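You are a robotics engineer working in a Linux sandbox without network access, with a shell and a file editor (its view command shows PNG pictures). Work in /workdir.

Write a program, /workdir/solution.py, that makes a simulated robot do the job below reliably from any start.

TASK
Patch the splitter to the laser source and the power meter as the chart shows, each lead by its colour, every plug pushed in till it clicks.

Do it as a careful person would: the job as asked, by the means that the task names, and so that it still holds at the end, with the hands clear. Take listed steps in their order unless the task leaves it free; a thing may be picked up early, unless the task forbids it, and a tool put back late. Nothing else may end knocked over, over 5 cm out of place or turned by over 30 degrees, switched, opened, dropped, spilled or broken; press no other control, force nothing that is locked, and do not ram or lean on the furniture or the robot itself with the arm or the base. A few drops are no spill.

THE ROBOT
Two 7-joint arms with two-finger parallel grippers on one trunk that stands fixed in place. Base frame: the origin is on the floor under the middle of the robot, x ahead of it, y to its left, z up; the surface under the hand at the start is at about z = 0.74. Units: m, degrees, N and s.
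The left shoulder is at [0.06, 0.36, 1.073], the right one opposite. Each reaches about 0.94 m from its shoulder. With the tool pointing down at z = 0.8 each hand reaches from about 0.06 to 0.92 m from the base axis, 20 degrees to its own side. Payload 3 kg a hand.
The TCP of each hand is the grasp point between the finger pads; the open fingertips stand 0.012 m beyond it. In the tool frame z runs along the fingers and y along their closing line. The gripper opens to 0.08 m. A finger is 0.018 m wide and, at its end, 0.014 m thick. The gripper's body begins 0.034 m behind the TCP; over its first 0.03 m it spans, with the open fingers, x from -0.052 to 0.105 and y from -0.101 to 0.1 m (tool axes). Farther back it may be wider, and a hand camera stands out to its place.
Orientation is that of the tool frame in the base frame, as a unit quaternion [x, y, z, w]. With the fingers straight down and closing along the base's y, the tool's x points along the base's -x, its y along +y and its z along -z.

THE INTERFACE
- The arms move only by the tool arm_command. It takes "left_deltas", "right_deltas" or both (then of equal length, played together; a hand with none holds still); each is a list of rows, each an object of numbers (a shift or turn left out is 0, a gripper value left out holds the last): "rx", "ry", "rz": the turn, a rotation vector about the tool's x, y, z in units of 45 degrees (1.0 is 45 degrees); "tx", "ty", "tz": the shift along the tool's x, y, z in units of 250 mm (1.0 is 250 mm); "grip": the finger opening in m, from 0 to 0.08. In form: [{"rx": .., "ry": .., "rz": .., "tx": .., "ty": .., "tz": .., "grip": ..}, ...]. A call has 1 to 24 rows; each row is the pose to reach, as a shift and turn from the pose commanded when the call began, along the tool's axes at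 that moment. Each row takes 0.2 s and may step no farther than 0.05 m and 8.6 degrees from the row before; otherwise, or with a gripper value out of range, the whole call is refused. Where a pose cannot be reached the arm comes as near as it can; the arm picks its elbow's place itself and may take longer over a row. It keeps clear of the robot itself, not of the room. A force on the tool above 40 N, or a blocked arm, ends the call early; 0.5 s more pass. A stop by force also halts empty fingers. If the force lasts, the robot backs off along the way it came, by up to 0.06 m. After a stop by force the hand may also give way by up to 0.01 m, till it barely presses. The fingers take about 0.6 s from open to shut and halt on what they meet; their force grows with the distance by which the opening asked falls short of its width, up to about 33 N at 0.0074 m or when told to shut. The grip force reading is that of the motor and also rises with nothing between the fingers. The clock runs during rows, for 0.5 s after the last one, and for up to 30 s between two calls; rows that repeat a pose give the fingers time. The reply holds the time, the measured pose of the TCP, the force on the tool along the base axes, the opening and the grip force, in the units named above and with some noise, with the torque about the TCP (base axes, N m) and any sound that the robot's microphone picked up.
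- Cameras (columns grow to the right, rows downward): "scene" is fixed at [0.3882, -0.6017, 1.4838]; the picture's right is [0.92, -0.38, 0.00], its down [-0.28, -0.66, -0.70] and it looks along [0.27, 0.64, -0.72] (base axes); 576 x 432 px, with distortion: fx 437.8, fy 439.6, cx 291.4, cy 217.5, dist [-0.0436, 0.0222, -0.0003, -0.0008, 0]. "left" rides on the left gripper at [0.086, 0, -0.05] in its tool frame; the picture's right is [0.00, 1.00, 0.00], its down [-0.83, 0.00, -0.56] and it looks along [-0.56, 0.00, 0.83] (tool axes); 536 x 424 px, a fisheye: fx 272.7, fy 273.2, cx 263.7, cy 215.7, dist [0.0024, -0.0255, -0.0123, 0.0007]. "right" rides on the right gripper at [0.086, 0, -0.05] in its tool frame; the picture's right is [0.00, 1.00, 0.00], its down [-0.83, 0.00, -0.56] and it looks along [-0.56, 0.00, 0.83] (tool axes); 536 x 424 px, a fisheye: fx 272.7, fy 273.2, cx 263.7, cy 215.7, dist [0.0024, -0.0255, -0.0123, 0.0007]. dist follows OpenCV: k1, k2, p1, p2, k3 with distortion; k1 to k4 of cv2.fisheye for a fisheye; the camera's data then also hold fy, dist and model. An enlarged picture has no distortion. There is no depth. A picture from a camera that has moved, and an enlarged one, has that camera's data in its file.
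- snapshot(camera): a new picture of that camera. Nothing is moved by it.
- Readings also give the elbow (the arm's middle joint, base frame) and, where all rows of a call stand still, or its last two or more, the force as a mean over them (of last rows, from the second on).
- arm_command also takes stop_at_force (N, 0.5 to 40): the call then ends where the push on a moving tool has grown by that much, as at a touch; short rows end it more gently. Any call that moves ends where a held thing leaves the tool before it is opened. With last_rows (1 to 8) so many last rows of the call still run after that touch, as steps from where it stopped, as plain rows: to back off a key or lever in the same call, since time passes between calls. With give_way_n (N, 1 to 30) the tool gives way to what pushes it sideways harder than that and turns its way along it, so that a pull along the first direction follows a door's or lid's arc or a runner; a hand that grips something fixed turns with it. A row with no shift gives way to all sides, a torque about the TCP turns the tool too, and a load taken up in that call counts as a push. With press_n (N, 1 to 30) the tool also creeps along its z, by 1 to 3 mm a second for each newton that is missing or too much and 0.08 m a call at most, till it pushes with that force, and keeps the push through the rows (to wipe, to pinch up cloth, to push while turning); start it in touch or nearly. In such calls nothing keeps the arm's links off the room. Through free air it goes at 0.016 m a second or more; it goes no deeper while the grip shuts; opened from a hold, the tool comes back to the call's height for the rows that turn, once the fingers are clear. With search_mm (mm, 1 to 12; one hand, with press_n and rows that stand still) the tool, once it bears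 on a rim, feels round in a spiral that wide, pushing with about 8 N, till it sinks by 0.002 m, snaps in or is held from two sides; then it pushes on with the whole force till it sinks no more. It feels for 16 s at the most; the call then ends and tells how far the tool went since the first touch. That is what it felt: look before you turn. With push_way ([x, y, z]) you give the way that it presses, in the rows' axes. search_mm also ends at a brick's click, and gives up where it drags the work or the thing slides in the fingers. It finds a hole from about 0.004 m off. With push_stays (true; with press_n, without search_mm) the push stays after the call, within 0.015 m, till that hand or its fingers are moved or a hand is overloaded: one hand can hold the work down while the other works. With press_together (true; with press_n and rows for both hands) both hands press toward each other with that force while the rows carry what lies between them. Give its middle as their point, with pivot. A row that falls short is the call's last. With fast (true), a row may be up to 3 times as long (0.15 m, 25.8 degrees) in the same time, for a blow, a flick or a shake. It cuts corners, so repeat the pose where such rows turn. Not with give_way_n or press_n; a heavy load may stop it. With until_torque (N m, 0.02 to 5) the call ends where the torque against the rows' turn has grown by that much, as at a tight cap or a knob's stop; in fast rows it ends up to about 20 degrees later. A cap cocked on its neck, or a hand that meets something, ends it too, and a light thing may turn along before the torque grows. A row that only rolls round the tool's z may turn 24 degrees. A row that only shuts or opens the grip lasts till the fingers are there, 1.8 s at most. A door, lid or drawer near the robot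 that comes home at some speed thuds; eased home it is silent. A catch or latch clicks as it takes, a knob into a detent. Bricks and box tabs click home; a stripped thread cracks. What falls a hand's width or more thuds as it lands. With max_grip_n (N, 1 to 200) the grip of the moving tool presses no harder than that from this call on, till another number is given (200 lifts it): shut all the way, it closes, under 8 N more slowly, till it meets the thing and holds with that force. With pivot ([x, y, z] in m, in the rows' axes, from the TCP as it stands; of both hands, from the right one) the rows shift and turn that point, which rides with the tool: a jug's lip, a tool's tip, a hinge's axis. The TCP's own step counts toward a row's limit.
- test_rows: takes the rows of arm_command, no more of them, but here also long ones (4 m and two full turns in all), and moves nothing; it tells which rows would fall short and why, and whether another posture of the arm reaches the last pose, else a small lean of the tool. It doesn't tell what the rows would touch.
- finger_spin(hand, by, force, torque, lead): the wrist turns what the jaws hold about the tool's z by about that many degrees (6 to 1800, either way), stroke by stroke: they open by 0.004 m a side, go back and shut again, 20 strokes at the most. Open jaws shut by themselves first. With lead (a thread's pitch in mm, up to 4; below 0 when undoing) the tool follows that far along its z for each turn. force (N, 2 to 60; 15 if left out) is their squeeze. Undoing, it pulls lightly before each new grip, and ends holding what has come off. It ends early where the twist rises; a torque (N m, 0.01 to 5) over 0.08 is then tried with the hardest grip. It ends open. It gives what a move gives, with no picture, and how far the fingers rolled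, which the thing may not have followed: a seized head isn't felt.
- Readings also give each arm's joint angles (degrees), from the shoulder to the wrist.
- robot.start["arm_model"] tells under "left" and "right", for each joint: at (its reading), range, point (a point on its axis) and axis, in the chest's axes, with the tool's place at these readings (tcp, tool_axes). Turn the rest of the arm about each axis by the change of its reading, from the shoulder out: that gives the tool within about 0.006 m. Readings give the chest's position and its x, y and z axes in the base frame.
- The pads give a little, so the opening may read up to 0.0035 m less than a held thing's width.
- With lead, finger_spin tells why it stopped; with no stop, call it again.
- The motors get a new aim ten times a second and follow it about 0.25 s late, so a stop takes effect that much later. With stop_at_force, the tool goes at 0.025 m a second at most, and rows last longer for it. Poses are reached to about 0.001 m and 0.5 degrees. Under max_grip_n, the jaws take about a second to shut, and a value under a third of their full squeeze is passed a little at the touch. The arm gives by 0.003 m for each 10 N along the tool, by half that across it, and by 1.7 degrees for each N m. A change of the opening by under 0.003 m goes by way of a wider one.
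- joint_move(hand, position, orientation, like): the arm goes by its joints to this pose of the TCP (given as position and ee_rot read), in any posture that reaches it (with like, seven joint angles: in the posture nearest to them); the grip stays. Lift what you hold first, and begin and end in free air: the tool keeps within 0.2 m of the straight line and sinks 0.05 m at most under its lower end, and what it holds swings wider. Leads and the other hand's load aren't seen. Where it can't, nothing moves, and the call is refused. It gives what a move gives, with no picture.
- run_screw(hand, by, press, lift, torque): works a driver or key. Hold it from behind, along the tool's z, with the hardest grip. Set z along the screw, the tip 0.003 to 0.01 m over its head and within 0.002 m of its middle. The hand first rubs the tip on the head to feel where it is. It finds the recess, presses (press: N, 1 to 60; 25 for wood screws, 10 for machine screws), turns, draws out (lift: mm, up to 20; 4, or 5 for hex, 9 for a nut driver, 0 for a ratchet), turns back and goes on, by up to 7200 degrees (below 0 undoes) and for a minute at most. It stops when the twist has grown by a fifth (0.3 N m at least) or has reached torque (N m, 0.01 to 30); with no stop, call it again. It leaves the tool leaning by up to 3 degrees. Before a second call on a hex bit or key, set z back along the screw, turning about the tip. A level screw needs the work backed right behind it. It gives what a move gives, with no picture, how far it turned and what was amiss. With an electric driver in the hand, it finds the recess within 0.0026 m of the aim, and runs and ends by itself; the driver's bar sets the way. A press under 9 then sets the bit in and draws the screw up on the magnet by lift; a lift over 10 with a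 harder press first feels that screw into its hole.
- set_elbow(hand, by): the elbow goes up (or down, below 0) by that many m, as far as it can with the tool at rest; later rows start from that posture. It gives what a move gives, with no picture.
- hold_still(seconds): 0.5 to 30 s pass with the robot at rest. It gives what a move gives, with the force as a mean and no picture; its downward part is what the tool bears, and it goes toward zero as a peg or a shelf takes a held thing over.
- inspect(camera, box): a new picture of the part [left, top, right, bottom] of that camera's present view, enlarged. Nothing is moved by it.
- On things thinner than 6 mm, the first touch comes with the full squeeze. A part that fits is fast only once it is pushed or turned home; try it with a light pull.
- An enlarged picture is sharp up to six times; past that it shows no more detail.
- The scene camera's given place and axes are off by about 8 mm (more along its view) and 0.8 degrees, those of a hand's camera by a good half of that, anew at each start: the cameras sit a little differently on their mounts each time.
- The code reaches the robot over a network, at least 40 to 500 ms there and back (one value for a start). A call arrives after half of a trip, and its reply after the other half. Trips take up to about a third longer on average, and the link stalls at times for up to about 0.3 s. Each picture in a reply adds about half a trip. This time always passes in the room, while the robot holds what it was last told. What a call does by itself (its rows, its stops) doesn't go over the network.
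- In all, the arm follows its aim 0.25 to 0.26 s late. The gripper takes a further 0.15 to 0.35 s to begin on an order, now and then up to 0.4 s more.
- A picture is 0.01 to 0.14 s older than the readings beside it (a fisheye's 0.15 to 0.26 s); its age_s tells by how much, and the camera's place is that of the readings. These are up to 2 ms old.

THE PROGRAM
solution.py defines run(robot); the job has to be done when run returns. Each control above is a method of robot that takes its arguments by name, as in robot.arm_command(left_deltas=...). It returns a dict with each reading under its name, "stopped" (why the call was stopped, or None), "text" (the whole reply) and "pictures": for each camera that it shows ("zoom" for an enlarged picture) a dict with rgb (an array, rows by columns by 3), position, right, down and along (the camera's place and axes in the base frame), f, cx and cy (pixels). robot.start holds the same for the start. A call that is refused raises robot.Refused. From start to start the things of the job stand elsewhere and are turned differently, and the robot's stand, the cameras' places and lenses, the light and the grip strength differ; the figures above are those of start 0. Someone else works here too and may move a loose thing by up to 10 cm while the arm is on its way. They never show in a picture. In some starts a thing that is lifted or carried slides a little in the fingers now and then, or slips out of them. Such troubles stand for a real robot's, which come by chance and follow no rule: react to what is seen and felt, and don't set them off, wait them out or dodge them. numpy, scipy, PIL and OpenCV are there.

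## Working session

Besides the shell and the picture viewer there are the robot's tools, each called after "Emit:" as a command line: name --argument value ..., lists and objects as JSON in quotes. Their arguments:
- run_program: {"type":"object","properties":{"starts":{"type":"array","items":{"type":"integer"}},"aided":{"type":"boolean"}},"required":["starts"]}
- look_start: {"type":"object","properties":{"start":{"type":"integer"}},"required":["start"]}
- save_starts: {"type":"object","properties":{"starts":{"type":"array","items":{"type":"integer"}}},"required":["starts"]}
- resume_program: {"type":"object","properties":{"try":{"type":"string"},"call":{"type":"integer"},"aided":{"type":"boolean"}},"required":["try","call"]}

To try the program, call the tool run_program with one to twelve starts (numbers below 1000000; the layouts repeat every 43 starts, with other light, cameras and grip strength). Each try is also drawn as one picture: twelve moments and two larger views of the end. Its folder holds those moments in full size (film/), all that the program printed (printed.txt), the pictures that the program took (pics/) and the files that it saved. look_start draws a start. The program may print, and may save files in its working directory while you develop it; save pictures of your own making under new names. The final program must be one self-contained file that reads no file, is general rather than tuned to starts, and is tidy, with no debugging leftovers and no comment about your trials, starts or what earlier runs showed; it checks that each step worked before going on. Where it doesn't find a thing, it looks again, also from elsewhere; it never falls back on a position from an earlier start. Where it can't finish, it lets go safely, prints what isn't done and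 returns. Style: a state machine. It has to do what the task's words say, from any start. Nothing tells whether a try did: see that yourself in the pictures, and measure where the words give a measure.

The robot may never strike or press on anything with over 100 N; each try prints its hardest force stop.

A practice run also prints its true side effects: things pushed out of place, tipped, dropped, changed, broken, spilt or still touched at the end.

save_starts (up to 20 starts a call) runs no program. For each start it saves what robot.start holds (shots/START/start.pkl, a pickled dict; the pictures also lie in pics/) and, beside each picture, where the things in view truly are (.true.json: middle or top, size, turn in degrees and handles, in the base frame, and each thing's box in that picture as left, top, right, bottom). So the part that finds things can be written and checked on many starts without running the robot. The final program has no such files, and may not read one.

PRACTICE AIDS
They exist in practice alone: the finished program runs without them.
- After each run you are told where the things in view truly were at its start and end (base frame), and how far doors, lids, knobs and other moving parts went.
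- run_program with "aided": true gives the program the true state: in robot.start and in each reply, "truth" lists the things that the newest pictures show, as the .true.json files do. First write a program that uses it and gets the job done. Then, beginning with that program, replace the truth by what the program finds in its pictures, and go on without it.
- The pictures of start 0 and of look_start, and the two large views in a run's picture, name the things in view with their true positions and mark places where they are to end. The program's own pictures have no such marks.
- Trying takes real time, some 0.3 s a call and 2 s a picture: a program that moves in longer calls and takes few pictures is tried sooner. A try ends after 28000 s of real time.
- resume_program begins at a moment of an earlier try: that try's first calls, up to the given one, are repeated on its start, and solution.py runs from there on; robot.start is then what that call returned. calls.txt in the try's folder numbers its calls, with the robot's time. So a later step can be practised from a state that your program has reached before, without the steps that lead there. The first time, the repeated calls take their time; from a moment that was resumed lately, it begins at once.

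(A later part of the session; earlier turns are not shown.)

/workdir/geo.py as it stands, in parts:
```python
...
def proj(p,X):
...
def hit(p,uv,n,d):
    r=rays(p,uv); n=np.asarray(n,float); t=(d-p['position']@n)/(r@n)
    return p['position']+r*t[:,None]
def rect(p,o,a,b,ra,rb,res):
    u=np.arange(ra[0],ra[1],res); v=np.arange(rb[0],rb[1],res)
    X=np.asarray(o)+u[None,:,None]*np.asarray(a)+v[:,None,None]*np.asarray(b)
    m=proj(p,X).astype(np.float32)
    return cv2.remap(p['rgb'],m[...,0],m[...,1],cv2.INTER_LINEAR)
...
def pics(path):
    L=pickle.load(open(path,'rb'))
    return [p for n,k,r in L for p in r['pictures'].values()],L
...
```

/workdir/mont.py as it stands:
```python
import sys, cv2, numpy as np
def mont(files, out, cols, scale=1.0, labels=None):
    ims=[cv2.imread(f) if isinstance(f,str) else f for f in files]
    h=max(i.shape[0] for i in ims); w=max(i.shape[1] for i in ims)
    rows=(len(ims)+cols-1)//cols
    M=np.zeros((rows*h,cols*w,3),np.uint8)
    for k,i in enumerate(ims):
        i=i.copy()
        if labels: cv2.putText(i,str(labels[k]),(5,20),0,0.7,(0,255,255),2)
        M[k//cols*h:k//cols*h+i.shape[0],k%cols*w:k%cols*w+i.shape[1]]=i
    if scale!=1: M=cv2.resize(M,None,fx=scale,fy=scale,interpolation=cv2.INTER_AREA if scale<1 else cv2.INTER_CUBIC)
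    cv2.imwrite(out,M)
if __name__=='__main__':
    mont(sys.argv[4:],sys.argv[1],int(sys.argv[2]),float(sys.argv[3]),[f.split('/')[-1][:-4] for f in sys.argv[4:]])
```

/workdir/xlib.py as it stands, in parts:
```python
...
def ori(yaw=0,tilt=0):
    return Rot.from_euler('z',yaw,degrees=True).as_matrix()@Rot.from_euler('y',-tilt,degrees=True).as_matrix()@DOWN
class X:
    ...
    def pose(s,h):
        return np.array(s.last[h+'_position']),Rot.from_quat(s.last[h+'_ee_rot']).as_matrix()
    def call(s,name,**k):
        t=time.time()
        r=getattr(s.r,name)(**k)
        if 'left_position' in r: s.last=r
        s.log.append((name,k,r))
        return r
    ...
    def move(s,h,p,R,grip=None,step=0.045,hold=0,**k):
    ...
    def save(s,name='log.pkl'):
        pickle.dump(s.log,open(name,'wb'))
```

View /workdir/tmp/a.png

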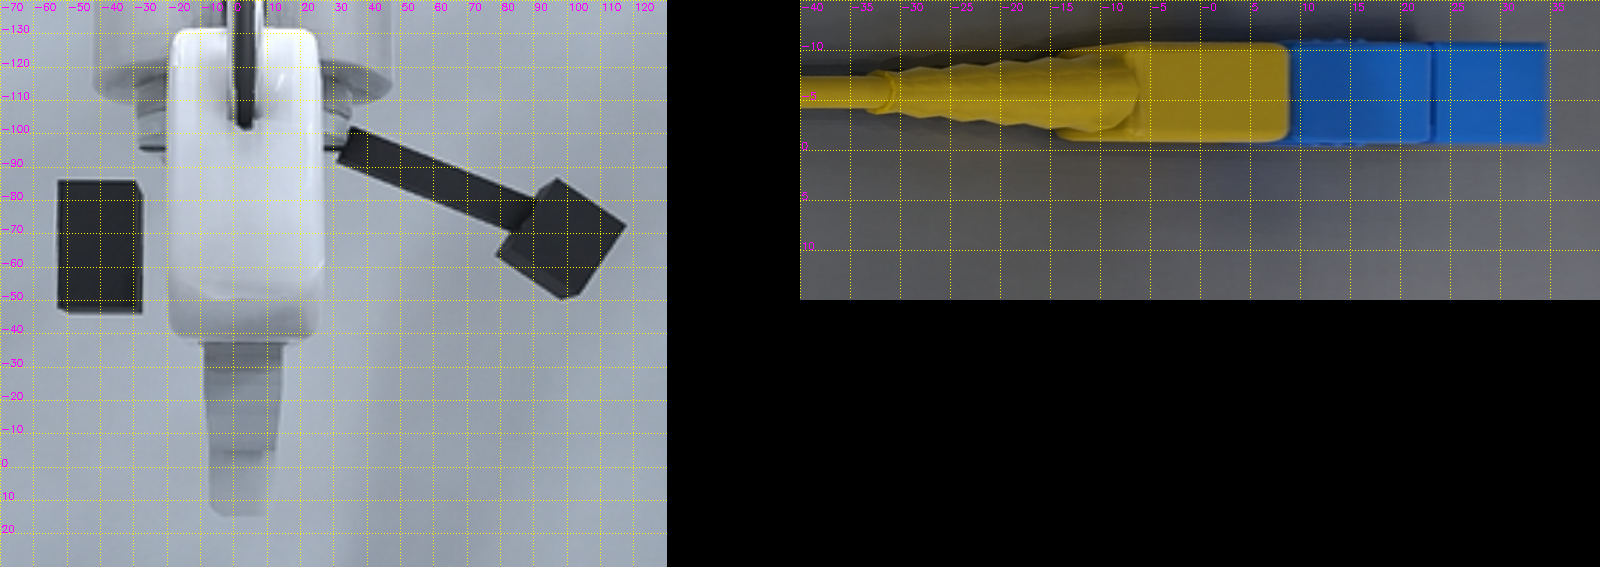

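```bash
cd /workdir; python3 - <<'E'
import pickle, numpy as np
from scipy.spatial.transform import Rotation as Rot
for s in range(0,40,3):
    d=pickle.load(open(f'shots/{s}/start.pkl','rb'))
    for h in ('left','right'):
        p=d['pictures'][h]; R=Rot.from_quat(d[h+'_ee_rot']).as_matrix()
        print(s,h[0],np.round(R.T@(p['position']-d[h+'_position']),4),np.round(R.T@p['along'],3),np.round(R.T@p['right'],3),p['f'],p['cx'],p['cy'],p['model'],p['rgb'].shape, d[h+'_position'])
E
cat > e2.py <<'E'
def ori3(yaw,tilt,roll):
    return Rot.from_euler('z',yaw,degrees=True).as_matrix()@Rot.from_euler('x',roll,degrees=True).as_matrix()@ori(0,tilt)
def zoom_at(x,h,C,half):
    p=x.cam[h]; pos,R=x.pose(h)
    c=p['Rc'].T@(R.T@(np.array(C)-pos)-p['t'])
    r=np.hypot(c[0],c[1]); t=np.arctan2(r,c[2]); u=p['cx']+p['f']*t*c[0]/r; v=p['cy']+p['f']*t*c[1]/r
    w=p['f']*half/np.linalg.norm(c)
    return x.call('inspect',camera=h,box=[int(max(0,u-w)),int(max(0,v-w*0.6)),int(min(535,u+w)),int(min(423,v+w*0.6))])
def setup(x):
    x.cam={}
    for h in ('left','right'):
        p=x.r.start['pictures'][h]; pos,R=x.pose(h)
        x.cam[h]=dict(t=R.T@(p['position']-pos),Rc=R.T@np.array([p['right'],p['down'],p['along']]).T,f=p['f'],cx=p['cx'],cy=p['cy'])
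def run(robot):
    x=X(robot); setup(x)
    x.move('right',[0.55,-0.35,1.05],ori(0,0))
    def views(h,C,sg,half):
        C=np.array(C)
        for yaw,tilt,roll,dist,el,az in [(0,20,0,0.22,28,0),(-35,10,0,0.2,36,-20),(25,10,0,0.2,36,15),(0,0,0,0.2,45,0),(0,35,0,0.25,20,0),(0,15,20,0.22,35,0),(0,15,-20,0.22,35,0)]:
            R=ori3(sg*yaw,tilt,sg*roll); e=np.radians(el); a=np.radians(sg*az)
            cam=C+dist*np.array([-np.cos(e)*np.cos(a),-np.cos(e)*np.sin(a),np.sin(e)])
            x.move(h,cam-R@x.cam[h]['t'],R,hold=2)
            zoom_at(x,h,C,half)
    views('left',[0.78,0.095,0.78],1,0.10)
    x.move('left',[0.70,0.12,0.80],ori(0,20),hold=2); zoom_at(x,'left',[0.78,0.12,0.78],0.03)
    x.move('left',[0.66,0.12,0.86],ori(0,20))
    x.move('left',[0.66,0.29,0.83],ori(-10,20),hold=2); zoom_at(x,'left',[0.785,0.29,0.79],0.09)
    x.move('left',[0.62,0.38,0.88],ori(-30,20),hold=2); zoom_at(x,'left',[0.785,0.29,0.79],0.09)
    x.move('left',[0.55,0.35,1.0],ori(0,0))
    views('right',[0.775,-0.16,0.78],-1,0.10)
    x.move('right',[0.62,-0.05,0.95],ori(10,50),hold=2); zoom_at(x,'right',[0.98,0.05,0.98],0.22)
    x.move('right',[0.6,-0.25,1.0],ori(0,0))
    x.move('left',[0.6,0.15,0.9],ori(-90,0))
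    x.move('right',[0.60,-0.22,0.95],ori(90,45),hold=2); zoom_at(x,'right',[0.6,0.15,0.95],0.13)
    x.save()
E
cat xlib.py e2.py > solution.py
```

```text
0 l [ 0.0862 -0.0009 -0.0516] [-0.564  0.001  0.826] [-0.     1.    -0.002] 272.7 263.7 215.7 fisheye (424, 536, 3) [0.6127, 0.2501, 1.0608]
0 r [ 0.0869  0.     -0.052 ] [-0.563  0.001  0.826] [-0.001  1.    -0.002] 272.7 263.7 215.7 fisheye (424, 536, 3) [0.6386, -0.1694, 1.0874]
3 l [ 0.0871 -0.0008 -0.0514] [-0.563  0.002  0.827] [ 0.001  1.    -0.001] 272.7 263.7 215.7 fisheye (424, 536, 3) [0.5647, 0.1657, 1.1017]
3 r [ 0.0866  0.0006 -0.0518] [-0.563  0.001  0.826] [ 0.001  1.    -0.001] 272.7 263.7 215.7 fisheye (424, 536, 3) [0.5468, -0.3043, 1.0749]
6 l [ 0.0871  0.0002 -0.0517] [-0.562  0.001  0.827] [-0.     1.    -0.001] 272.7 263.7 215.7 fisheye (424, 536, 3) [0.5795, 0.11, 1.0442]
6 r [ 0.0857  0.0007 -0.0522] [-0.562  0.001  0.827] [-0.     1.    -0.001] 272.7 263.7 215.7 fisheye (424, 536, 3) [0.5248, -0.2941, 1.1033]
9 l [ 0.0866  0.0009 -0.0514] [-0.562 -0.001  0.827] [-0.     1.     0.001] 272.7 263.7 215.7 fisheye (424, 536, 3) [0.6771, 0.1704, 1.1041]
9 r [ 0.0856  0.0003 -0.052 ] [-0.562 -0.001  0.827] [0.    1.    0.001] 272.7 263.7 215.7 fisheye (424, 536, 3) [0.5756, -0.3867, 1.0802]
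12 l [ 0.0851 -0.0005 -0.0519] [-0.563  0.001  0.827] [0.002 1.    0.   ] 272.7 263.7 215.7 fisheye (424, 536, 3) [0.6625, 0.2183, 1.044]
12 r [ 0.0867 -0.0008 -0.0524] [-0.562  0.001  0.827] [0.002 1.    0.   ] 272.7 263.7 215.7 fisheye (424, 536, 3) [0.4367, -0.3409, 1.0511]
15 l [ 0.0852 -0.0005 -0.0522] [-0.562  0.001  0.827] [0.003 1.    0.   ] 272.7 263.7 215.7 fisheye (424, 536, 3) [0.6102, 0.1376, 1.0956]
15 r [ 0.0864 -0.0011 -0.0524] [-0.562  0.002  0.827] [ 0.003  1.    -0.   ] 272.7 263.7 215.7 fisheye (424, 536, 3) [0.5014, -0.3621, 1.0395]
18 l [ 0.087  -0.0005 -0.0518] [-0.562 -0.001  0.827] [-0.002  1.     0.001] 272.7 263.7 215.7 fisheye (424, 536, 3) [0.5475, 0.2352, 1.0598]
18 r [ 0.0867  0.0006 -0.052 ] [-0.563 -0.002  0.827] [-0.002  1.     0.001] 272.7 263.7 215.7 fisheye (424, 536, 3) [0.6105, -0.1791, 1.0479]
21 l [ 0.0874  0.0002 -0.0516] [-0.563  0.002  0.827] [ 0.     1.    -0.002] 272.7 263.7 215.7 fisheye (424, 536, 3) [0.5016, 0.2056, 1.0432]
21 r [ 0.086   0.0006 -0.0519] [-0.563  0.002  0.826] [ 0.001  1.    -0.002] 272.7 263.7 215.7 fisheye (424, 536, 3) [0.5825, -0.319, 1.1015]
24 l [ 0.0853  0.     -0.0521] [-0.562  0.     0.827] [0.001 1.    0.001] 272.7 263.7 215.7 fisheye (424, 536, 3) [0.5465, 0.209, 1.1146]
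24 r [ 0.0862 -0.001  -0.0524] [-0.562  0.     0.827] [0.001 1.    0.001] 272.7 263.7 215.7 fisheye (424, 536, 3) [0.4645, -0.2417, 1.0881]
27 l [ 0.0854 -0.0001 -0.0515] [-0.563  0.     0.827] [0.002 1.    0.001] 272.7 263.7 215.7 fisheye (424, 536, 3) [0.5222, 0.2406, 1.0716]
27 r [ 0.086  -0.0005 -0.0515] [-0.563 -0.     0.827] [0.002 1.    0.001] 272.7 263.7 215.7 fisheye (424, 536, 3) [0.5612, -0.2367, 1.0279]
30 l [ 0.086  -0.0007 -0.0513] [-0.562  0.001  0.827] [-0.     1.    -0.002] 272.7 263.7 215.7 fisheye (424, 536, 3) [0.5107, 0.2027, 1.0884]
30 r [ 0.0867 -0.0002 -0.0516] [-0.562  0.001  0.827] [-0.     1.    -0.001] 272.7 263.7 215.7 fisheye (424, 536, 3) [0.4565, -0.2591, 1.0712]
33 l [ 0.0871  0.0007 -0.0518] [-0.561  0.     0.828] [-0.001  1.    -0.001] 272.7 263.7 215.7 fisheye (424, 536, 3) [0.5372, 0.2545, 1.0557]
33 r [ 0.0855  0.0005 -0.0521] [-0.561  0.001  0.828] [ 0.001  1.    -0.001] 272.7 263.7 215.7 fisheye (424, 536, 3) [0.5768, -0.1948, 1.0724]
36 l [ 0.0851 -0.0005 -0.0517] [-0.562  0.     0.827] [0. 1. 0.] 272.7 263.7 215.7 fisheye (424, 536, 3) [0.6195, 0.2294, 1.0864]
36 r [ 0.0866 -0.0008 -0.052 ] [-0.562 -0.     0.827] [0. 1. 0.] 272.7 263.7 215.7 fisheye (424, 536, 3) [0.5348, -0.2784, 1.0312]
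39 l [ 0.0857 -0.0013 -0.052 ] [-0.562 -0.     0.827] [-0.001  1.    -0.   ] 272.7 263.7 215.7 fisheye (424, 536, 3) [0.5435, 0.1518, 1.0944]
39 r [ 0.0874 -0.0003 -0.0523] [-0.562 -0.001  0.827] [-0.001  1.     0.   ] 272.7 263.7 215.7 fisheye (424, 536, 3) [0.5021, -0.2974, 1.0155]
```

Emit:
run_program --starts '[0]' --aided true

```text
start 0: the program ran to its end; ended at 52 s after 43 calls; force stops 0; side effects: none; picture: runs/005_start0/film.png
truly, at the start (base frame, m): yellow test lead middle [0.589, 0.356, 0.742]; yellow plug middle [0.716, 0.332, 0.744], turned -113.0 degrees; yellow plug middle [0.694, 0.281, 0.744], turned -113.0 degrees; blue test lead middle [0.593, -0.173, 0.744]; blue plug middle [0.687, -0.081, 0.744], turned -58.0 degrees; blue plug middle [0.717, -0.129, 0.744], turned -58.0 degrees; orange test lead middle [0.567, 0.121, 0.742]; orange plug middle [0.688, 0.167, 0.744], turned -82.0 degrees; orange plug middle [0.695, 0.111, 0.744], turned -82.0 degrees; green test lead middle [0.504, -0.294, 0.742]; green plug middle [0.607, -0.216, 0.744], turned -66.0 degrees; green plug middle [0.63, -0.267, 0.744], turned -66.0 degrees; red test lead middle [0.57, -0.013, 0.742]; red plug middle [0.681, 0.052, 0.744], turned -72.0 degrees; red plug middle [0.699, -0.001, 0.744], turned -72.0 degrees; power meter middle [0.84, -0.161, 0.792], turned -91.0 degrees
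truly, at the end (base frame, m): yellow test lead middle [0.589, 0.356, 0.742]; yellow plug middle [0.716, 0.332, 0.744], turned -113.0 degrees; yellow plug middle [0.694, 0.281, 0.744], turned -113.0 degrees; blue test lead middle [0.593, -0.173, 0.744]; blue plug middle [0.687, -0.081, 0.744], turned -58.0 degrees; blue plug middle [0.717, -0.129, 0.744], turned -58.0 degrees; orange test lead middle [0.567, 0.121, 0.742]; orange plug middle [0.688, 0.167, 0.744], turned -82.0 degrees; orange plug middle [0.695, 0.111, 0.744], turned -82.0 degrees; green test lead middle [0.504, -0.294, 0.742]; green plug middle [0.607, -0.216, 0.744], turned -66.0 degrees; green plug middle [0.63, -0.267, 0.744], turned -66.0 degrees; red test lead middle [0.57, -0.013, 0.742]; red plug middle [0.681, 0.052, 0.744], turned -72.0 degrees; red plug middle [0.699, -0.001, 0.744], turned -72.0 degrees; test splitter middle [0.844, 0.095, 0.779], turned -88.0 degrees
4 -0.07] F [0.6, -0.8, -0.2] gap 0.08 stop None [] t 8.6
move left [0.7248 0.0959 0.8698] err [ 0.4  0.5 -0.1] [0.23 0.   0.11] F [0.4, -0.4, 0.0] gap 0.08 stop None [] t 10.5
move left [0.6453 0.0959 0.8727] err [-1.2 -0.3 -0.5] [-0.4  -0.02 -0.25] F [-0.7, 0.3, -0.7] gap 0.08 stop None [] t 12.7
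move left [0.6964 0.1053 0.8806] err [1.  1.1 0.4] [ 0.19 -0.09  0.2 ] F [0.2, -0.2, 0.9] gap 0.08 stop None [] t 14.6
move left [0.6964 0.0864 0.88  ] err [-0.4 -0.7  0.6] [0.23 0.21 0.15] F [-0.8, -0.2, -0.1] gap 0.08 stop None [] t 16.9
move left [0.7  0.12 0.8 ] err [ 1.  -0.9 -0.8] [-0.43 -0.04 -0.19] F [0.0, -0.2, -0.7] gap 0.08 stop None [] t 18.6
move left [0.66 0.12 0.86] err [ 0.3  0.4 -0.8] [ 0.15 -0.28 -0.21] F [-0.2, -0.3, -1.3] gap 0.08 stop None [] t 19.7
move left [0.66 0.29 0.83] err [-1.6 -0.8  1.7] [-0.15  0.26  0.42] F [-0.3, 0.8, -0.1] gap 0.08 stop None [] t 21.5
move left [0.62 0.38 0.88] err [ 0.3 -0.1 -0.1] [ 0.24 -0.1  -0.2 ] F [-0.5, 0.2, -0.9] gap 0.08 stop None [] t 23.2
move left [0.55 0.35 1.  ] err [ 0.4  0.4 -0.6] [-0.23 -0.11  0.  ] F [0.2, 0.0, -0.9] gap 0.08 stop None [] t 25.1
move right [ 0.6802 -0.16    0.8641] err [ 0.2 -0.9 -0.2] [-0.04  0.19  0.23] F [-0.1, 0.1, 0.5] gap 0.0798 stop None [] t 27.4
move right [ 0.7005 -0.1611  0.8614] err [-0.4  0.3  0.5] [ 0.18 -0.16 -0.42] F [-0.3, -0.5, -0.6] gap 0.0798 stop None [] t 29.6
move right [ 0.7045 -0.1581  0.8614] err [-0.1  0.  -0.1] [ 0.06 -0.12  0.2 ] F [-0.1, -0.3, 0.4] gap 0.0798 stop None [] t 32.3
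move right [ 0.7205 -0.16    0.8694] err [ 0.1 -0.2 -0.1] [ 0.   -0.11 -0.34] F [0.9, -0.4, 0.3] gap 0.0798 stop None [] t 34.2
move right [ 0.6411 -0.16    0.8728] err [-0.2 -0.3  0.8] [0.04 0.09 0.25] F [0.6, -0.4, -0.1] gap 0.0798 stop None [] t 36.4
move right [ 0.6922 -0.1695  0.8801] err [-0.1  0.8 -0.9] [-0.46  0.18  0.06] F [-0.5, 0.4, -0.3] gap 0.0798 stop None [] t 38.3
move right [ 0.6922 -0.1505  0.8801] err [ 0.9 -1.   0.4] [-0.01 -0.16 -0.07] F [-0.7, -0.7, 0.3] gap 0.0798 stop None [] t 40.6
move right [ 0.62 -0.05  0.95] err [-0.3  0.2  1.5] [ 0.1   0.12 -0.19] F [-0.2, -0.3, 0.2] gap 0.0798 stop None [] t 42.8
move right [ 0.6  -0.25  1.  ] err [-0.5  0.2 -1.8] [0.34 0.   0.46] F [-0.1, -0.5, 0.3] gap 0.0798 stop None [] t 44.9
move left [0.6  0.15 0.9 ] err [1.1 0.6 0.3] [ 0.4  -0.24  0.08] F [0.4, 0.2, 0.5] gap 0.08 stop None [] t 47.9
move right [ 0.6  -0.22  0.95] err [ 0.6 -0.8 -0.4] [-0.18  0.02 -0.26] F [0.5, -0.2, 0.3] gap 0.0798 stop None [] t 51.4
```

```bash
cd /workdir; python3 - <<'E'
from geo import *
from mont import mont
from scipy.spatial.transform import Rotation as Rot
np.set_printoptions(suppress=True,linewidth=200)
P,L=pics('runs/005_start0/log.pkl')
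last=None
for n,k,r in L:
    if 'left_position' in r: last=r
    if n=='inspect':
        h=k['camera']; p=r['pictures']['zoom']; R=Rot.from_quat(last[h+'_ee_rot']).as_matrix()
        Rc=R.T@np.array([p['right'],p['down'],p['along']]).T
        print(h,np.round(R.T@(p['position']-last[h+'_position'])*1000,1),np.round(Rot.from_matrix(Rc).as_euler('xyz',degrees=True),2),p['f'],p['cx'],p['cy'],p['rgb'].shape,k['box'],last['right_position'] if h=='left' else last['left_position'],last['right_ee_rot'] if h=='left' else last['left_ee_rot'],last['chest position'])
mont([P[i]['rgb'][...,::-1] for i in (0,1,7,8,10,11,17,18)],'tmp/a.png',4,0.85)
E
```

```text
left [ 85.7  -0.6 -51.8] [-34.25   0.02  90.13] 517.6 267.1 185.5 (536, 536, 3) [141, 179, 387, 326] [0.5507, -0.35, 1.0503] [0.0, 1.0, 0.0, 0.0] [0.0001, -0.0001, 1.0731]
left [ 85.5  -1.  -51.6] [-34.28   0.17  90.09] 416.4 136.7 180.3 (536, 536, 3) [183, 174, 456, 338] [0.5507, -0.35, 1.0503] [0.0, 1.0, 0.0, 0.0] [0.0, -0.0001, 1.0731]
left [ 86.5  -0.6 -51.4] [-34.28  -0.01  90.09] 433.3 360.5 174.9 (536, 536, 3) [89, 177, 361, 341] [0.5507, -0.3499, 1.0504] [0.0, 1.0, 0.0, 0.0] [0.0, -0.0001, 1.0731]
left [ 86.4  -1.  -51.6] [-34.24   0.01  90.05] 442.0 273.2 166.0 (536, 536, 3) [125, 184, 398, 348] [0.5507, -0.3499, 1.0504] [0.0, 1.0, 0.0, 0.0] [0.0, -0.0001, 1.0731]
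left [ 85.4  -0.8 -51.3] [-34.31   0.13  90.06] 622.4 265.5 257.9 (536, 536, 3) [156, 154, 373, 285] [0.5505, -0.3502, 1.0503] [0.0, 1.0, 0.0, 0.0] [0.0, -0.0002, 1.0731]
left [ 85.9  -0.2 -51.9] [-34.27  -0.03  90.08] 477.1 408.6 189.9 (536, 536, 3) [82, 174, 331, 324] [0.5507, -0.35, 1.0504] [0.0, 1.0, 0.0, 0.0] [0.0, -0.0001, 1.0731]
left [ 85.7  -1.  -51.1] [-34.19   0.03  90.16] 487.1 136.7 187.4 (536, 536, 3) [193, 176, 440, 324] [0.5507, -0.3496, 1.0506] [-0.001, 1.0, 0.0, 0.0] [0.0, -0.0, 1.0731]
left [ 85.9  -1.1 -51.6] [-34.28   0.12  90.18] 1465.1 253.6 -377.3 (536, 536, 3) [221, 300, 311, 354] [0.5507, -0.35, 1.0506] [0.0, 1.0, 0.0, 0.0] [0.0, -0.0001, 1.0731]
left [ 85.7  -0.9 -51.3] [-34.26   0.11  90.13] 560.0 190.5 23.6 (536, 536, 3) [185, 250, 396, 376] [0.5507, -0.3504, 1.0501] [0.0, 1.0, 0.0, 0.0] [0.0, 0.0001, 1.0731]
left [ 85.8  -0.6 -51.5] [-34.31   0.07  90.13] 827.4 252.4 35.4 (536, 536, 3) [188, 238, 348, 334] [0.5506, -0.3501, 1.0498] [0.0, 1.0, 0.0, 0.0] [0.0, -0.0001, 1.0731]
right [ 86.5   0.1 -52.4] [-34.31   0.06  90.16] 512.2 267.1 185.9 (536, 536, 3) [140, 178, 388, 327] [0.5501, 0.3504, 0.9998] [0.001, 1.0, -0.002, 0.0] [0.0001, -0.0001, 1.0731]
right [ 86.6   0.5 -51.8] [-34.42   0.06  90.07] 415.8 405.6 180.9 (536, 536, 3) [69, 174, 341, 337] [0.5501, 0.3501, 0.9998] [0.001, 1.0, -0.002, 0.0] [0.0, -0.0001, 1.0731]
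right [ 86.6  -0.6 -52.1] [-34.24   0.12  90.05] 434.3 178.4 175.1 (536, 536, 3) [165, 177, 437, 341] [0.55, 0.3503, 0.9998] [0.001, 1.0, -0.002, 0.0] [0.0, -0.0001, 1.0731]
right [ 87.3  -0.  -52.3] [-34.3    0.11  90.05] 442.0 268.4 166.3 (536, 536, 3) [127, 184, 400, 348] [0.5501, 0.3501, 0.9998] [0.001, 1.0, -0.002, 0.0] [0.0, -0.0001, 1.0731]
right [ 86.   -0.1 -52.1] [-34.22  -0.03  90.14] 623.0 271.0 261.9 (536, 536, 3) [154, 153, 371, 283] [0.5499, 0.3506, 0.9998] [0.001, 1.0, -0.002, 0.0] [-0.0001, -0.0, 1.0731]
right [ 86.4  -0.4 -52.2] [-34.25   0.11  90.12] 481.0 137.1 184.5 (536, 536, 3) [192, 177, 441, 326] [0.5501, 0.3502, 0.9997] [0.001, 1.0, -0.002, 0.0] [0.0, -0.0001, 1.0731]
right [ 86.6   0.5 -52.1] [-34.27   0.05  90.06] 484.4 400.7 191.0 (536, 536, 3) [86, 174, 334, 323] [0.5501, 0.35, 0.9998] [0.001, 1.0, -0.002, 0.0] [0.0, -0.0002, 1.0731]
right [ 85.7   0.5 -52. ] [-34.29  -0.04  90.09] 475.3 215.0 130.6 (536, 536, 3) [158, 202, 411, 354] [0.55, 0.3502, 0.9998] [0.001, 1.0, -0.002, 0.0] [0.0, -0.0001, 1.0731]
right [ 85.2   0.8 -52.1] [-34.27  -0.2   90.05] 887.2 265.0 37.5 (536, 536, 3) [189, 236, 340, 327] [0.6011, 0.1513, 0.8999] [0.705, 0.709, 0.003, -0.001] [0.0, -0.0001, 1.0731]
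```

View /workdir/tmp/a.png

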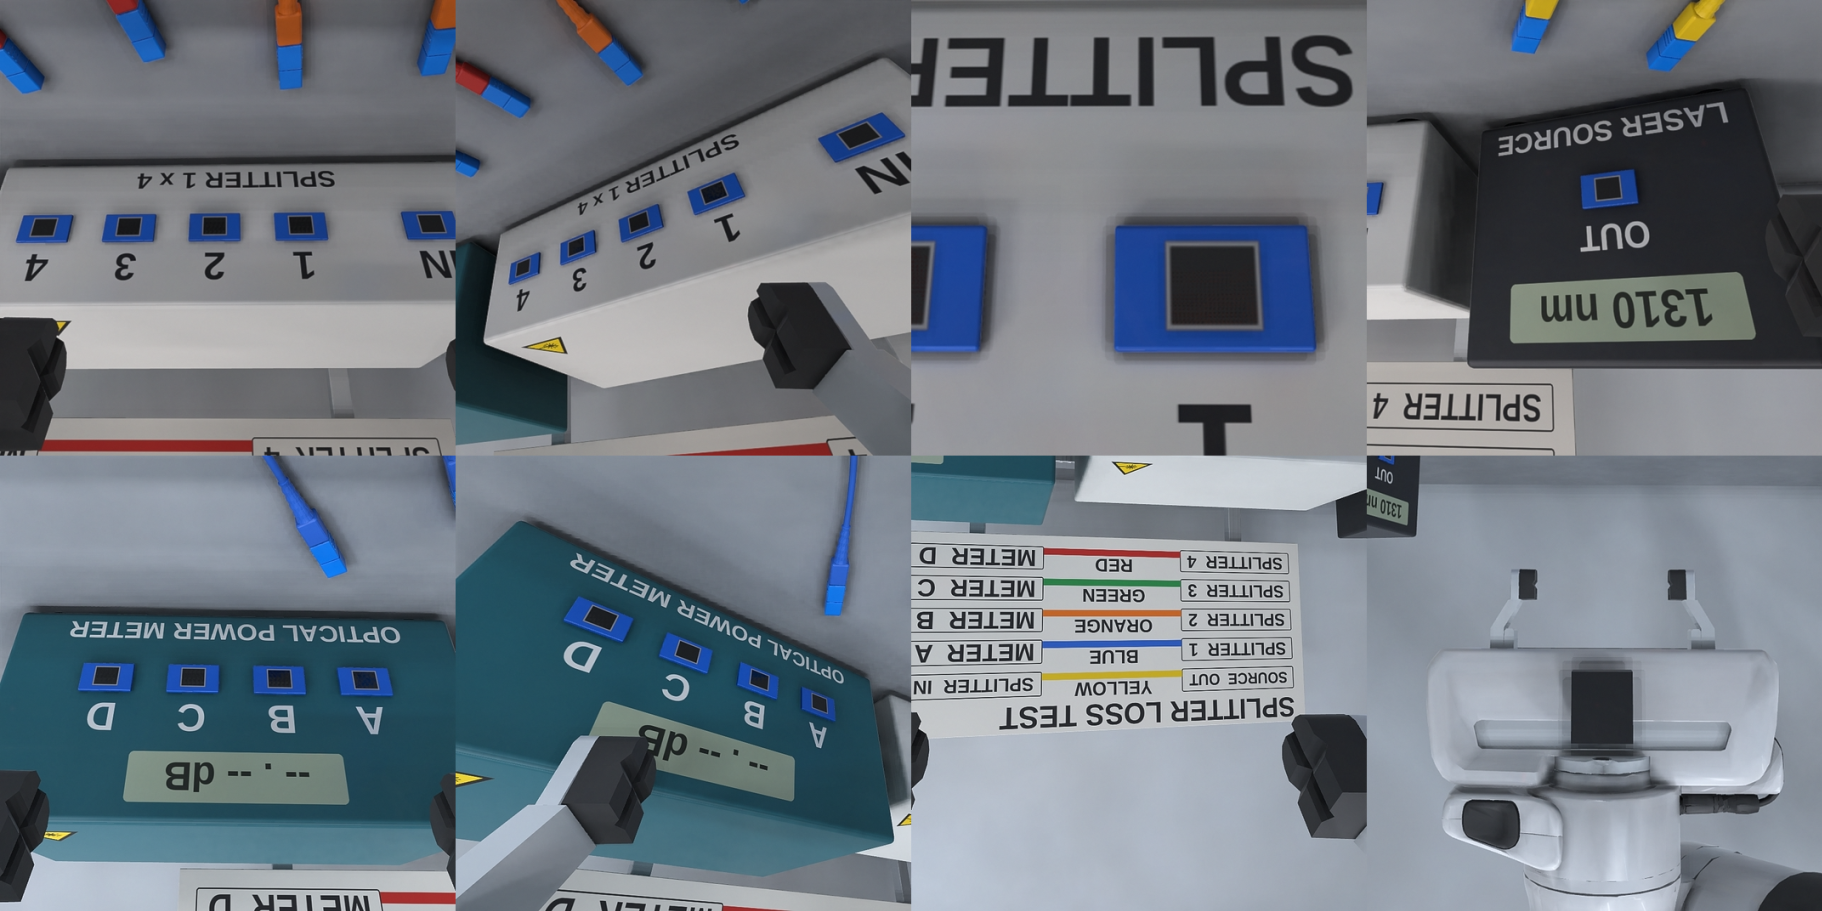

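```bash
cd /workdir; cat > ba0.py <<'E'
from geo import *
from scipy.spatial.transform import Rotation as Rot
from scipy.optimize import least_squares
from scipy import ndimage as ndi
np.set_printoptions(suppress=True,linewidth=200)
P,L=pics('runs/005_start0/log.pkl')
def holes(p):
    im=p['rgb'].astype(np.float32); b=cv2.GaussianBlur(im[...,2]-im[...,1],(0,0),0.7)
    m=(b>35).astype(np.uint8)
    cs,hi=cv2.findContours(m,cv2.RETR_CCOMP,cv2.CHAIN_APPROX_NONE)
    out=[]
    for c,h in zip(cs,hi[0]):
        if h[3]>=0 and cv2.contourArea(c)>60:
            c=c[:,0].astype(float); X=hit(p,c,[1,0,0],0.78).mean(0)
            res=0.00005
            r=rect(p,X,[0,1,0],[0,0,1],(-0.013,0.013),(-0.009,0.009),res).astype(np.float32)
            bb=r[...,2]-r[...,1]; lv=np.percentile(bb,80); w=np.clip((0.7*lv-bb)/(0.4*lv),0,1)
            lab,n=ndi.label(w>0.02); mk=lab==lab[180,260]
            if mk.sum()>70000: continue
            w=w*mk; yy,xx=np.indices(w.shape)
            cu=(w*xx).sum()/w.sum()*res-0.013; cv=(w*yy).sum()/w.sum()*res-0.009
            X=X+[0,cu,cv]
            out.append((X,proj(p,X)))
    return out
V=[];last=None
for n,k,r in L:
    if 'left_position' in r: last=r
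    if n=='inspect':
        h=k['camera']; p=r['pictures']['zoom']
        V.append((h,p,np.array(last[h+'_position']),Rot.from_quat(last[h+'_ee_rot']).as_matrix(),holes(p)))
for h,views,ys in (('left',V[:10],[0.022,0.058,0.094,0.13,0.18,0.30]),('right',V[10:17],[-0.22,-0.18,-0.14,-0.10])):
    for v in views: print([np.round(X[1:],3).tolist() for X,_ in v[4]])
    for mode in ('cam','tcp'):
        obs=[]
        for _,p,t,R,H in views:
            Rc=np.array([p['right'],p['down'],p['along']]).T; c=p['position']
            if mode=='tcp': Rc=R@Rot.from_euler('xyz',[-34.28,0,90],degrees=True).as_matrix(); c=t+R@[0.086,0,-0.052]
            for X,uv in H:
                j=int(np.argmin(np.abs(np.array(ys)-X[1])))
                obs.append((j,c,Rc,np.array([(uv[0]-p['cx'])/p['f'],(uv[1]-p['cy'])/p['f']])))
        def res(x):
            dR=Rot.from_rotvec(x[3:6]).as_matrix(); o=[]
            for j,c,Rc,n in obs:
                q=(Rc@dR).T@(x[6+3*j:9+3*j]-c-Rc@x[:3]); o+=list((q[:2]-n*q[2])*1000)
            return np.array(o)
        s=least_squares(res,np.r_[np.zeros(6),np.array([[0.78,y,0.78] for y in ys]).ravel()])
        cov=np.linalg.pinv(s.jac.T@s.jac)*np.mean(s.fun**2)
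        print(h,mode,'rms',np.sqrt(np.mean(s.fun**2)),np.round(s.x[:3]*1000,2),np.round(np.degrees(s.x[3:6]),2),'sd',np.round(np.sqrt(np.diag(cov))[:9]*1000,2))
        Q=s.x[6:].reshape(-1,3)*1000; print(np.round(Q,2),np.round(np.linalg.norm(np.diff(Q,axis=0),axis=1),2))
        if mode=='cam': print(np.round(s.fun,2))
E
python3 ba0.py
```

```text
[[0.004, 0.785], [0.046, 0.785], [0.088, 0.784], [0.13, 0.784], [0.195, 0.783]]
[[0.193, 0.786]]
[[0.044, 0.783], [0.001, 0.783]]
[]
[[0.194, 0.783], [0.13, 0.783], [0.087, 0.783], [0.045, 0.784], [0.004, 0.784]]
[[0.0, 0.786], [0.042, 0.786], [0.085, 0.785]]
[[0.197, 0.779], [0.133, 0.78]]
[[0.129, 0.788]]
[[0.303, 0.787]]
[[0.181, 0.785], [0.302, 0.786]]
left cam rms 0.171084845027126 [-7.09 -0.58  9.93] [ 0.03  0.26 -0.28] sd [0.52 0.38 0.25 1.95 2.04 1.51 0.75 0.36 0.51]
[[779.15   1.93 783.39]
 [778.23  41.9  783.3 ]
 [777.61  81.95 783.13]
 [775.74 121.98 783.4 ]
 [774.85 182.47 782.84]
 [777.98 296.35 782.55]] [ 39.98  40.06  40.08  60.5  113.93]
[-0.24 -0.04 -0.25 -0.02 -0.21  0.06 -0.2  -0.02 -0.07 -0.13  0.03  0.33  0.04  0.23 -0.01  0.23  0.43 -0.27  0.22 -0.01  0.16 -0.03  0.11 -0.04  0.12  0.    0.01 -0.2  -0.01 -0.17  0.03 -0.05 -0.15
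 -0.04 -0.17 -0.08  0.18  0.07  0.1  -0.36 -0.05  0.15 -0.05  0.37]
left tcp rms 0.24360203121151772 [-6.14 -2.54 10.86] [-0.16  0.28  0.08] sd [0.74 0.53 0.36 2.78 2.9  2.15 1.06 0.52 0.73]
[[778.91   3.34 781.53]
 [778.08  43.42 781.62]
 [777.59  83.58 781.62]
 [775.58 123.75 782.16]
 [774.72 184.23 781.89]
 [778.03 297.99 781.72]] [ 40.09  40.16  40.23  60.48 113.82]
[[-0.091, 0.782], [-0.134, 0.781], [-0.178, 0.78], [-0.223, 0.779]]
[[-0.134, 0.779], [-0.179, 0.778], [-0.224, 0.777]]
[[-0.223, 0.779], [-0.179, 0.78], [-0.135, 0.781], [-0.091, 0.782]]
[]
[[-0.091, 0.78], [-0.134, 0.78], [-0.178, 0.779], [-0.222, 0.779]]
[[-0.088, 0.779], [-0.132, 0.778], [-0.176, 0.777], [-0.22, 0.776]]
[[-0.226, 0.777], [-0.181, 0.778], [-0.137, 0.779], [-0.093, 0.78]]
right cam rms 0.07476991318718776 [-1.92  0.93 12.56] [-0.06 -0.22 -0.32] sd [0.22 0.17 0.15 0.9  1.02 0.57 0.19 0.13 0.23]
[[ 771.15 -218.97  783.17]
 [ 771.78 -179.07  783.36]
 [ 772.48 -139.26  783.53]
 [ 773.47  -99.38  783.51]] [39.9  39.82 39.9 ]
[-0.02 -0.08 -0.04 -0.13 -0.04 -0.11 -0.03 -0.12 -0.01  0.12  0.02  0.11  0.05  0.04 -0.06  0.25 -0.01  0.12  0.02  0.02  0.06 -0.03 -0.05  0.08  0.01  0.06  0.06 -0.01  0.1  -0.09  0.02 -0.09 -0.
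 -0.08 -0.04 -0.03 -0.03  0.05 -0.04 -0.09 -0.02 -0.07  0.02 -0.    0.03  0.1 ]
right tcp rms 0.14217559932235316 [-0.45  1.09 13.69] [ 0.14 -0.79 -0.21] sd [0.43 0.33 0.28 1.72 1.93 1.08 0.37 0.24 0.43]
[[ 771.81 -219.5   782.35]
 [ 772.44 -179.58  782.47]
 [ 773.21 -139.88  782.52]
 [ 774.24 -100.22  782.41]] [39.93 39.71 39.67]
```

```bash
cd /workdir; sed -n '/^def ori3/,/^def run/p' e2.py | head -n -1 >> xlib.py
cat > e3.py <<'E'
def run(robot):
    x=X(robot); setup(x)
    x.move('right',[0.60,-0.05,0.87],ori(65,35),hold=2)
    h='left'
    y=np.radians(-23); d=np.array([np.cos(y),np.sin(y),0]); c=np.array([0.694,0.281,0.7437])
    R=ori(-23,20); g=c-0.003*d
    x.move(h,[g[0],g[1],0.79],R,grip=0.025,hold=2)
    def both(tag):
        r=x.call('inspect',camera=h,box=[200,250,330,380]); p=r['pictures']['zoom']; pos,RR=x.pose(h)
        print(tag,np.round(pos*1000,1),'cam',np.round(p['position']*1000,1),np.round(RR.T@(p['position']-pos)*1000,1),np.round(Rot.from_matrix(RR.T@np.array([p['right'],p['down'],p['along']]).T).as_euler('xyz',degrees=True),2))
    both('a')
    for i in range(2):
        x.call('hold_still',seconds=1); both('still')
    for dy in (0.0005,0.0005,-0.001,0.003,-0.003):
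        x.call('arm_command',left_deltas=[{'ty':dy/0.25}]); both(f'dy {dy}')
    r=x.move(h,[g[0],g[1],0.760],R)
    r=x.move(h,[g[0],g[1],0.745],R,stop_at_force=3,step=0.002); print(r['text'].split('\n')[0],[l for l in r['text'].split('\n') if ':' not in l or 'sound' in l])
    both('touch'); zoom_at(x,'right',c,0.04)
    p,_=x.pose(h)
    x.move(h,p+[0,0,0.001],R,hold=1)
    r=x.call('arm_command',left_deltas=[{'grip':0.0}]); print(r['left_finger_gap'],r['left_grip_force'],r['left_contact_force'])
    both('grip')
    x.move(h,[g[0],g[1],0.80],R,hold=1); both('lift')
    port=np.array([0.77485,0.1825,0.7829]); y=np.radians(1.6); d=np.array([np.cos(y),np.sin(y),0]); R=ori(1.6,20)
    hh=p[2]+0.001-0.7437
    t=port-d*(0.0315+0.02)+[0,0,hh]
    x.move(h,t,R,hold=2); both('pre'); x.call('snapshot',camera='left'); zoom_at(x,'right',t,0.05)
    x.move(h,t+0.015*d,R,hold=2); both('pre2'); zoom_at(x,'right',port-0.01*d,0.025)
    x.save()
E
cat xlib.py e3.py > solution.py
```

```text
(no output)
```

Emit:
run_program --starts '[0]' --aided true

```text
start 0: the program ran to its end; ended at 23 s after 33 calls; force stops 0; side effects: yellow lead b is still touched; picture: runs/006_start0/film.png
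truly, at the start (base frame, m): yellow test lead middle [0.589, 0.356, 0.742]; yellow plug middle [0.716, 0.332, 0.744], turned -113.0 degrees; yellow plug middle [0.694, 0.281, 0.744], turned -113.0 degrees; blue test lead middle [0.593, -0.173, 0.744]; blue plug middle [0.687, -0.081, 0.744], turned -58.0 degrees; blue plug middle [0.717, -0.129, 0.744], turned -58.0 degrees; orange test lead middle [0.567, 0.121, 0.742]; orange plug middle [0.688, 0.167, 0.744], turned -82.0 degrees; orange plug middle [0.695, 0.111, 0.744], turned -82.0 degrees; green test lead middle [0.504, -0.294, 0.742]; green plug middle [0.607, -0.216, 0.744], turned -66.0 degrees; green plug middle [0.63, -0.267, 0.744], turned -66.0 degrees; red test lead middle [0.57, -0.013, 0.742]; red plug middle [0.681, 0.052, 0.744], turned -72.0 degrees; red plug middle [0.699, -0.001, 0.744], turned -72.0 degrees; power meter middle [0.84, -0.161, 0.792], turned -91.0 degrees
truly, at the end (base frame, m): yellow test lead middle [0.606, 0.258, 0.751]; yellow plug middle [0.719, 0.331, 0.744], turned -89.0 degrees; yellow plug middle [0.741, 0.181, 0.784], turned -88.0 degrees; blue test lead middle [0.593, -0.173, 0.744]; blue plug middle [0.687, -0.081, 0.744], turned -58.0 degrees; blue plug middle [0.717, -0.129, 0.744], turned -58.0 degrees; orange test lead middle [0.567, 0.121, 0.742]; orange plug middle [0.688, 0.167, 0.744], turned -82.0 degrees; orange plug middle [0.695, 0.111, 0.744], turned -82.0 degrees; green test lead middle [0.504, -0.294, 0.742]; green plug middle [0.607, -0.216, 0.744], turned -66.0 degrees; green plug middle [0.63, -0.267, 0.744], turned -66.0 degrees; red test lead middle [0.57, -0.013, 0.742]; red plug middle [0.681, 0.052, 0.744], turned -72.0 degrees;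 red plug middle [0.699, -0.001, 0.744], turned -72.0 degrees; test splitter middle [0.844, 0.095, 0.779], turned -88.0 degrees
.24  0.  ] F [-0.4, -0.4, 1.3] gap 0.0798 stop None [] t 3.0
move left [0.6912 0.2822 0.79  ] err [ 0.2 -0.4 -0.2] [-0.16  0.05  0.01] F [-0.5, -0.4, 0.4] gap 0.0253 stop None [] t 5.3
a [691.4 281.8 789.8] cam [600.9 319.4 808.9] [ 85.5  -0.8 -51.5] [-3.420e+01  4.000e-02  9.013e+01]
still [691.5 281.8 789.9] cam [601.  319.4 808.9] [ 85.6  -0.8 -51.4] [-3.421e+01  4.000e-02  9.013e+01]
still [691.5 281.8 789.9] cam [601.  319.4 808.9] [ 85.6  -0.8 -51.4] [-3.421e+01  4.000e-02  9.013e+01]
dy 0.0005 [691.5 281.7 789.9] cam [601.  319.4 808.9] [ 85.6  -0.7 -51.4] [-3.421e+01  4.000e-02  9.013e+01]
dy 0.0005 [691.8 282.7 789.9] cam [601.  320.3 809. ] [ 85.8  -0.9 -51.6] [-3.420e+01  4.000e-02  9.012e+01]
dy -0.001 [691.1 281.9 789.8] cam [600.8 319.1 809.1] [ 85.2  -1.1 -51.6] [-3.420e+01  5.000e-02  9.012e+01]
dy 0.003 [692.5 284.5 789.7] cam [602.1 322.2 809.2] [ 85.4  -0.7 -51.8] [-3.421e+01  4.000e-02  9.013e+01]
dy -0.003 [691.5 282.3 789.9] cam [601.1 319.5 809. ] [ 85.3  -1.1 -51.4] [-3.421e+01  5.000e-02  9.011e+01]
move left [0.6912 0.2822 0.76  ] err [0.2 0.5 0.4] [ 0.26 -0.27 -0.02] F [-0.1, 0.2, -0.2] gap 0.0253 stop None [] t 14.2
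move left [0.6912 0.2822 0.745 ] err [-0.7 -0.9  9.8] [ 0.28 -0.15 -0.02] F [-0.4, 0.2, 0.5] gap 0.0253 stop stopped in row 5 (left hand): the force on the tool changed by as much as was asked; the commanded pose now lies on the row's line, as far along as the tool got [] t 15.9
time_s: 15.9 []
touch [690.5 281.3 754.8] cam [600.  318.7 773.8] [ 85.5  -0.9 -51.4] [-3.421e+01  4.000e-02  9.009e+01]
move left [0.6905 0.2813 0.7558] err [ 0.6  0.7 -0.6] [-0.16  0.05  0.01] F [0.2, -0.9, 0.3] gap 0.0253 stop None [] t 17.2
0.0084 33.1 [0.2, -0.3, 0.1]
grip [691.1 282.1 755.1] cam [600.7 319.6 774.2] [ 85.4  -0.8 -51.4] [-3.425e+01  3.000e-02  9.010e+01]
move left [0.6912 0.2822 0.8   ] err [ 0.1 -0.9  0.2] [-0.16  0.05  0.01] F [0.3, -0.2, 0.0] gap 0.0084 stop None [] t 19.4
lift [691.3 281.3 800.2] cam [600.3 319.4 819.4] [ 86.1  -0.5 -51.8] [-3.421e+01  3.000e-02  9.011e+01]
move left [0.7234 0.1811 0.795 ] err [-0.2  0.1  0.4] [0.06 0.19 0.04] F [0.0, 0.4, 0.3] gap 0.0084 stop None [] t 21.5
pre [723.2 181.2 795.4] cam [625.1 177.4 814.9] [ 85.7  -1.  -51.6] [-3.426e+01  9.000e-02  9.009e+01]
move left [0.7384 0.1815 0.795 ] err [ 0.  -0.4  0.1] [-0.05 -0.15  0.02] F [-0.1, 0.1, -0.4] gap 0.0084 stop None [] t 23.0
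pre2 [738.4 181.1 795.1] cam [640.  177.3 814.1] [ 85.9  -1.  -51.8] [-3.424e+01  3.000e-02  9.005e+01]
```

```bash
cd /workdir; python3 - <<'E'
from geo import *
from mont import mont
P,L=pics('runs/006_start0/log.pkl')
print(len(P))
mont([P[i]['rgb'][...,::-1] for i in (8,9,10,12,13,14,15,16)],'tmp/a.png',4,0.9)
E
```

```text
17
```

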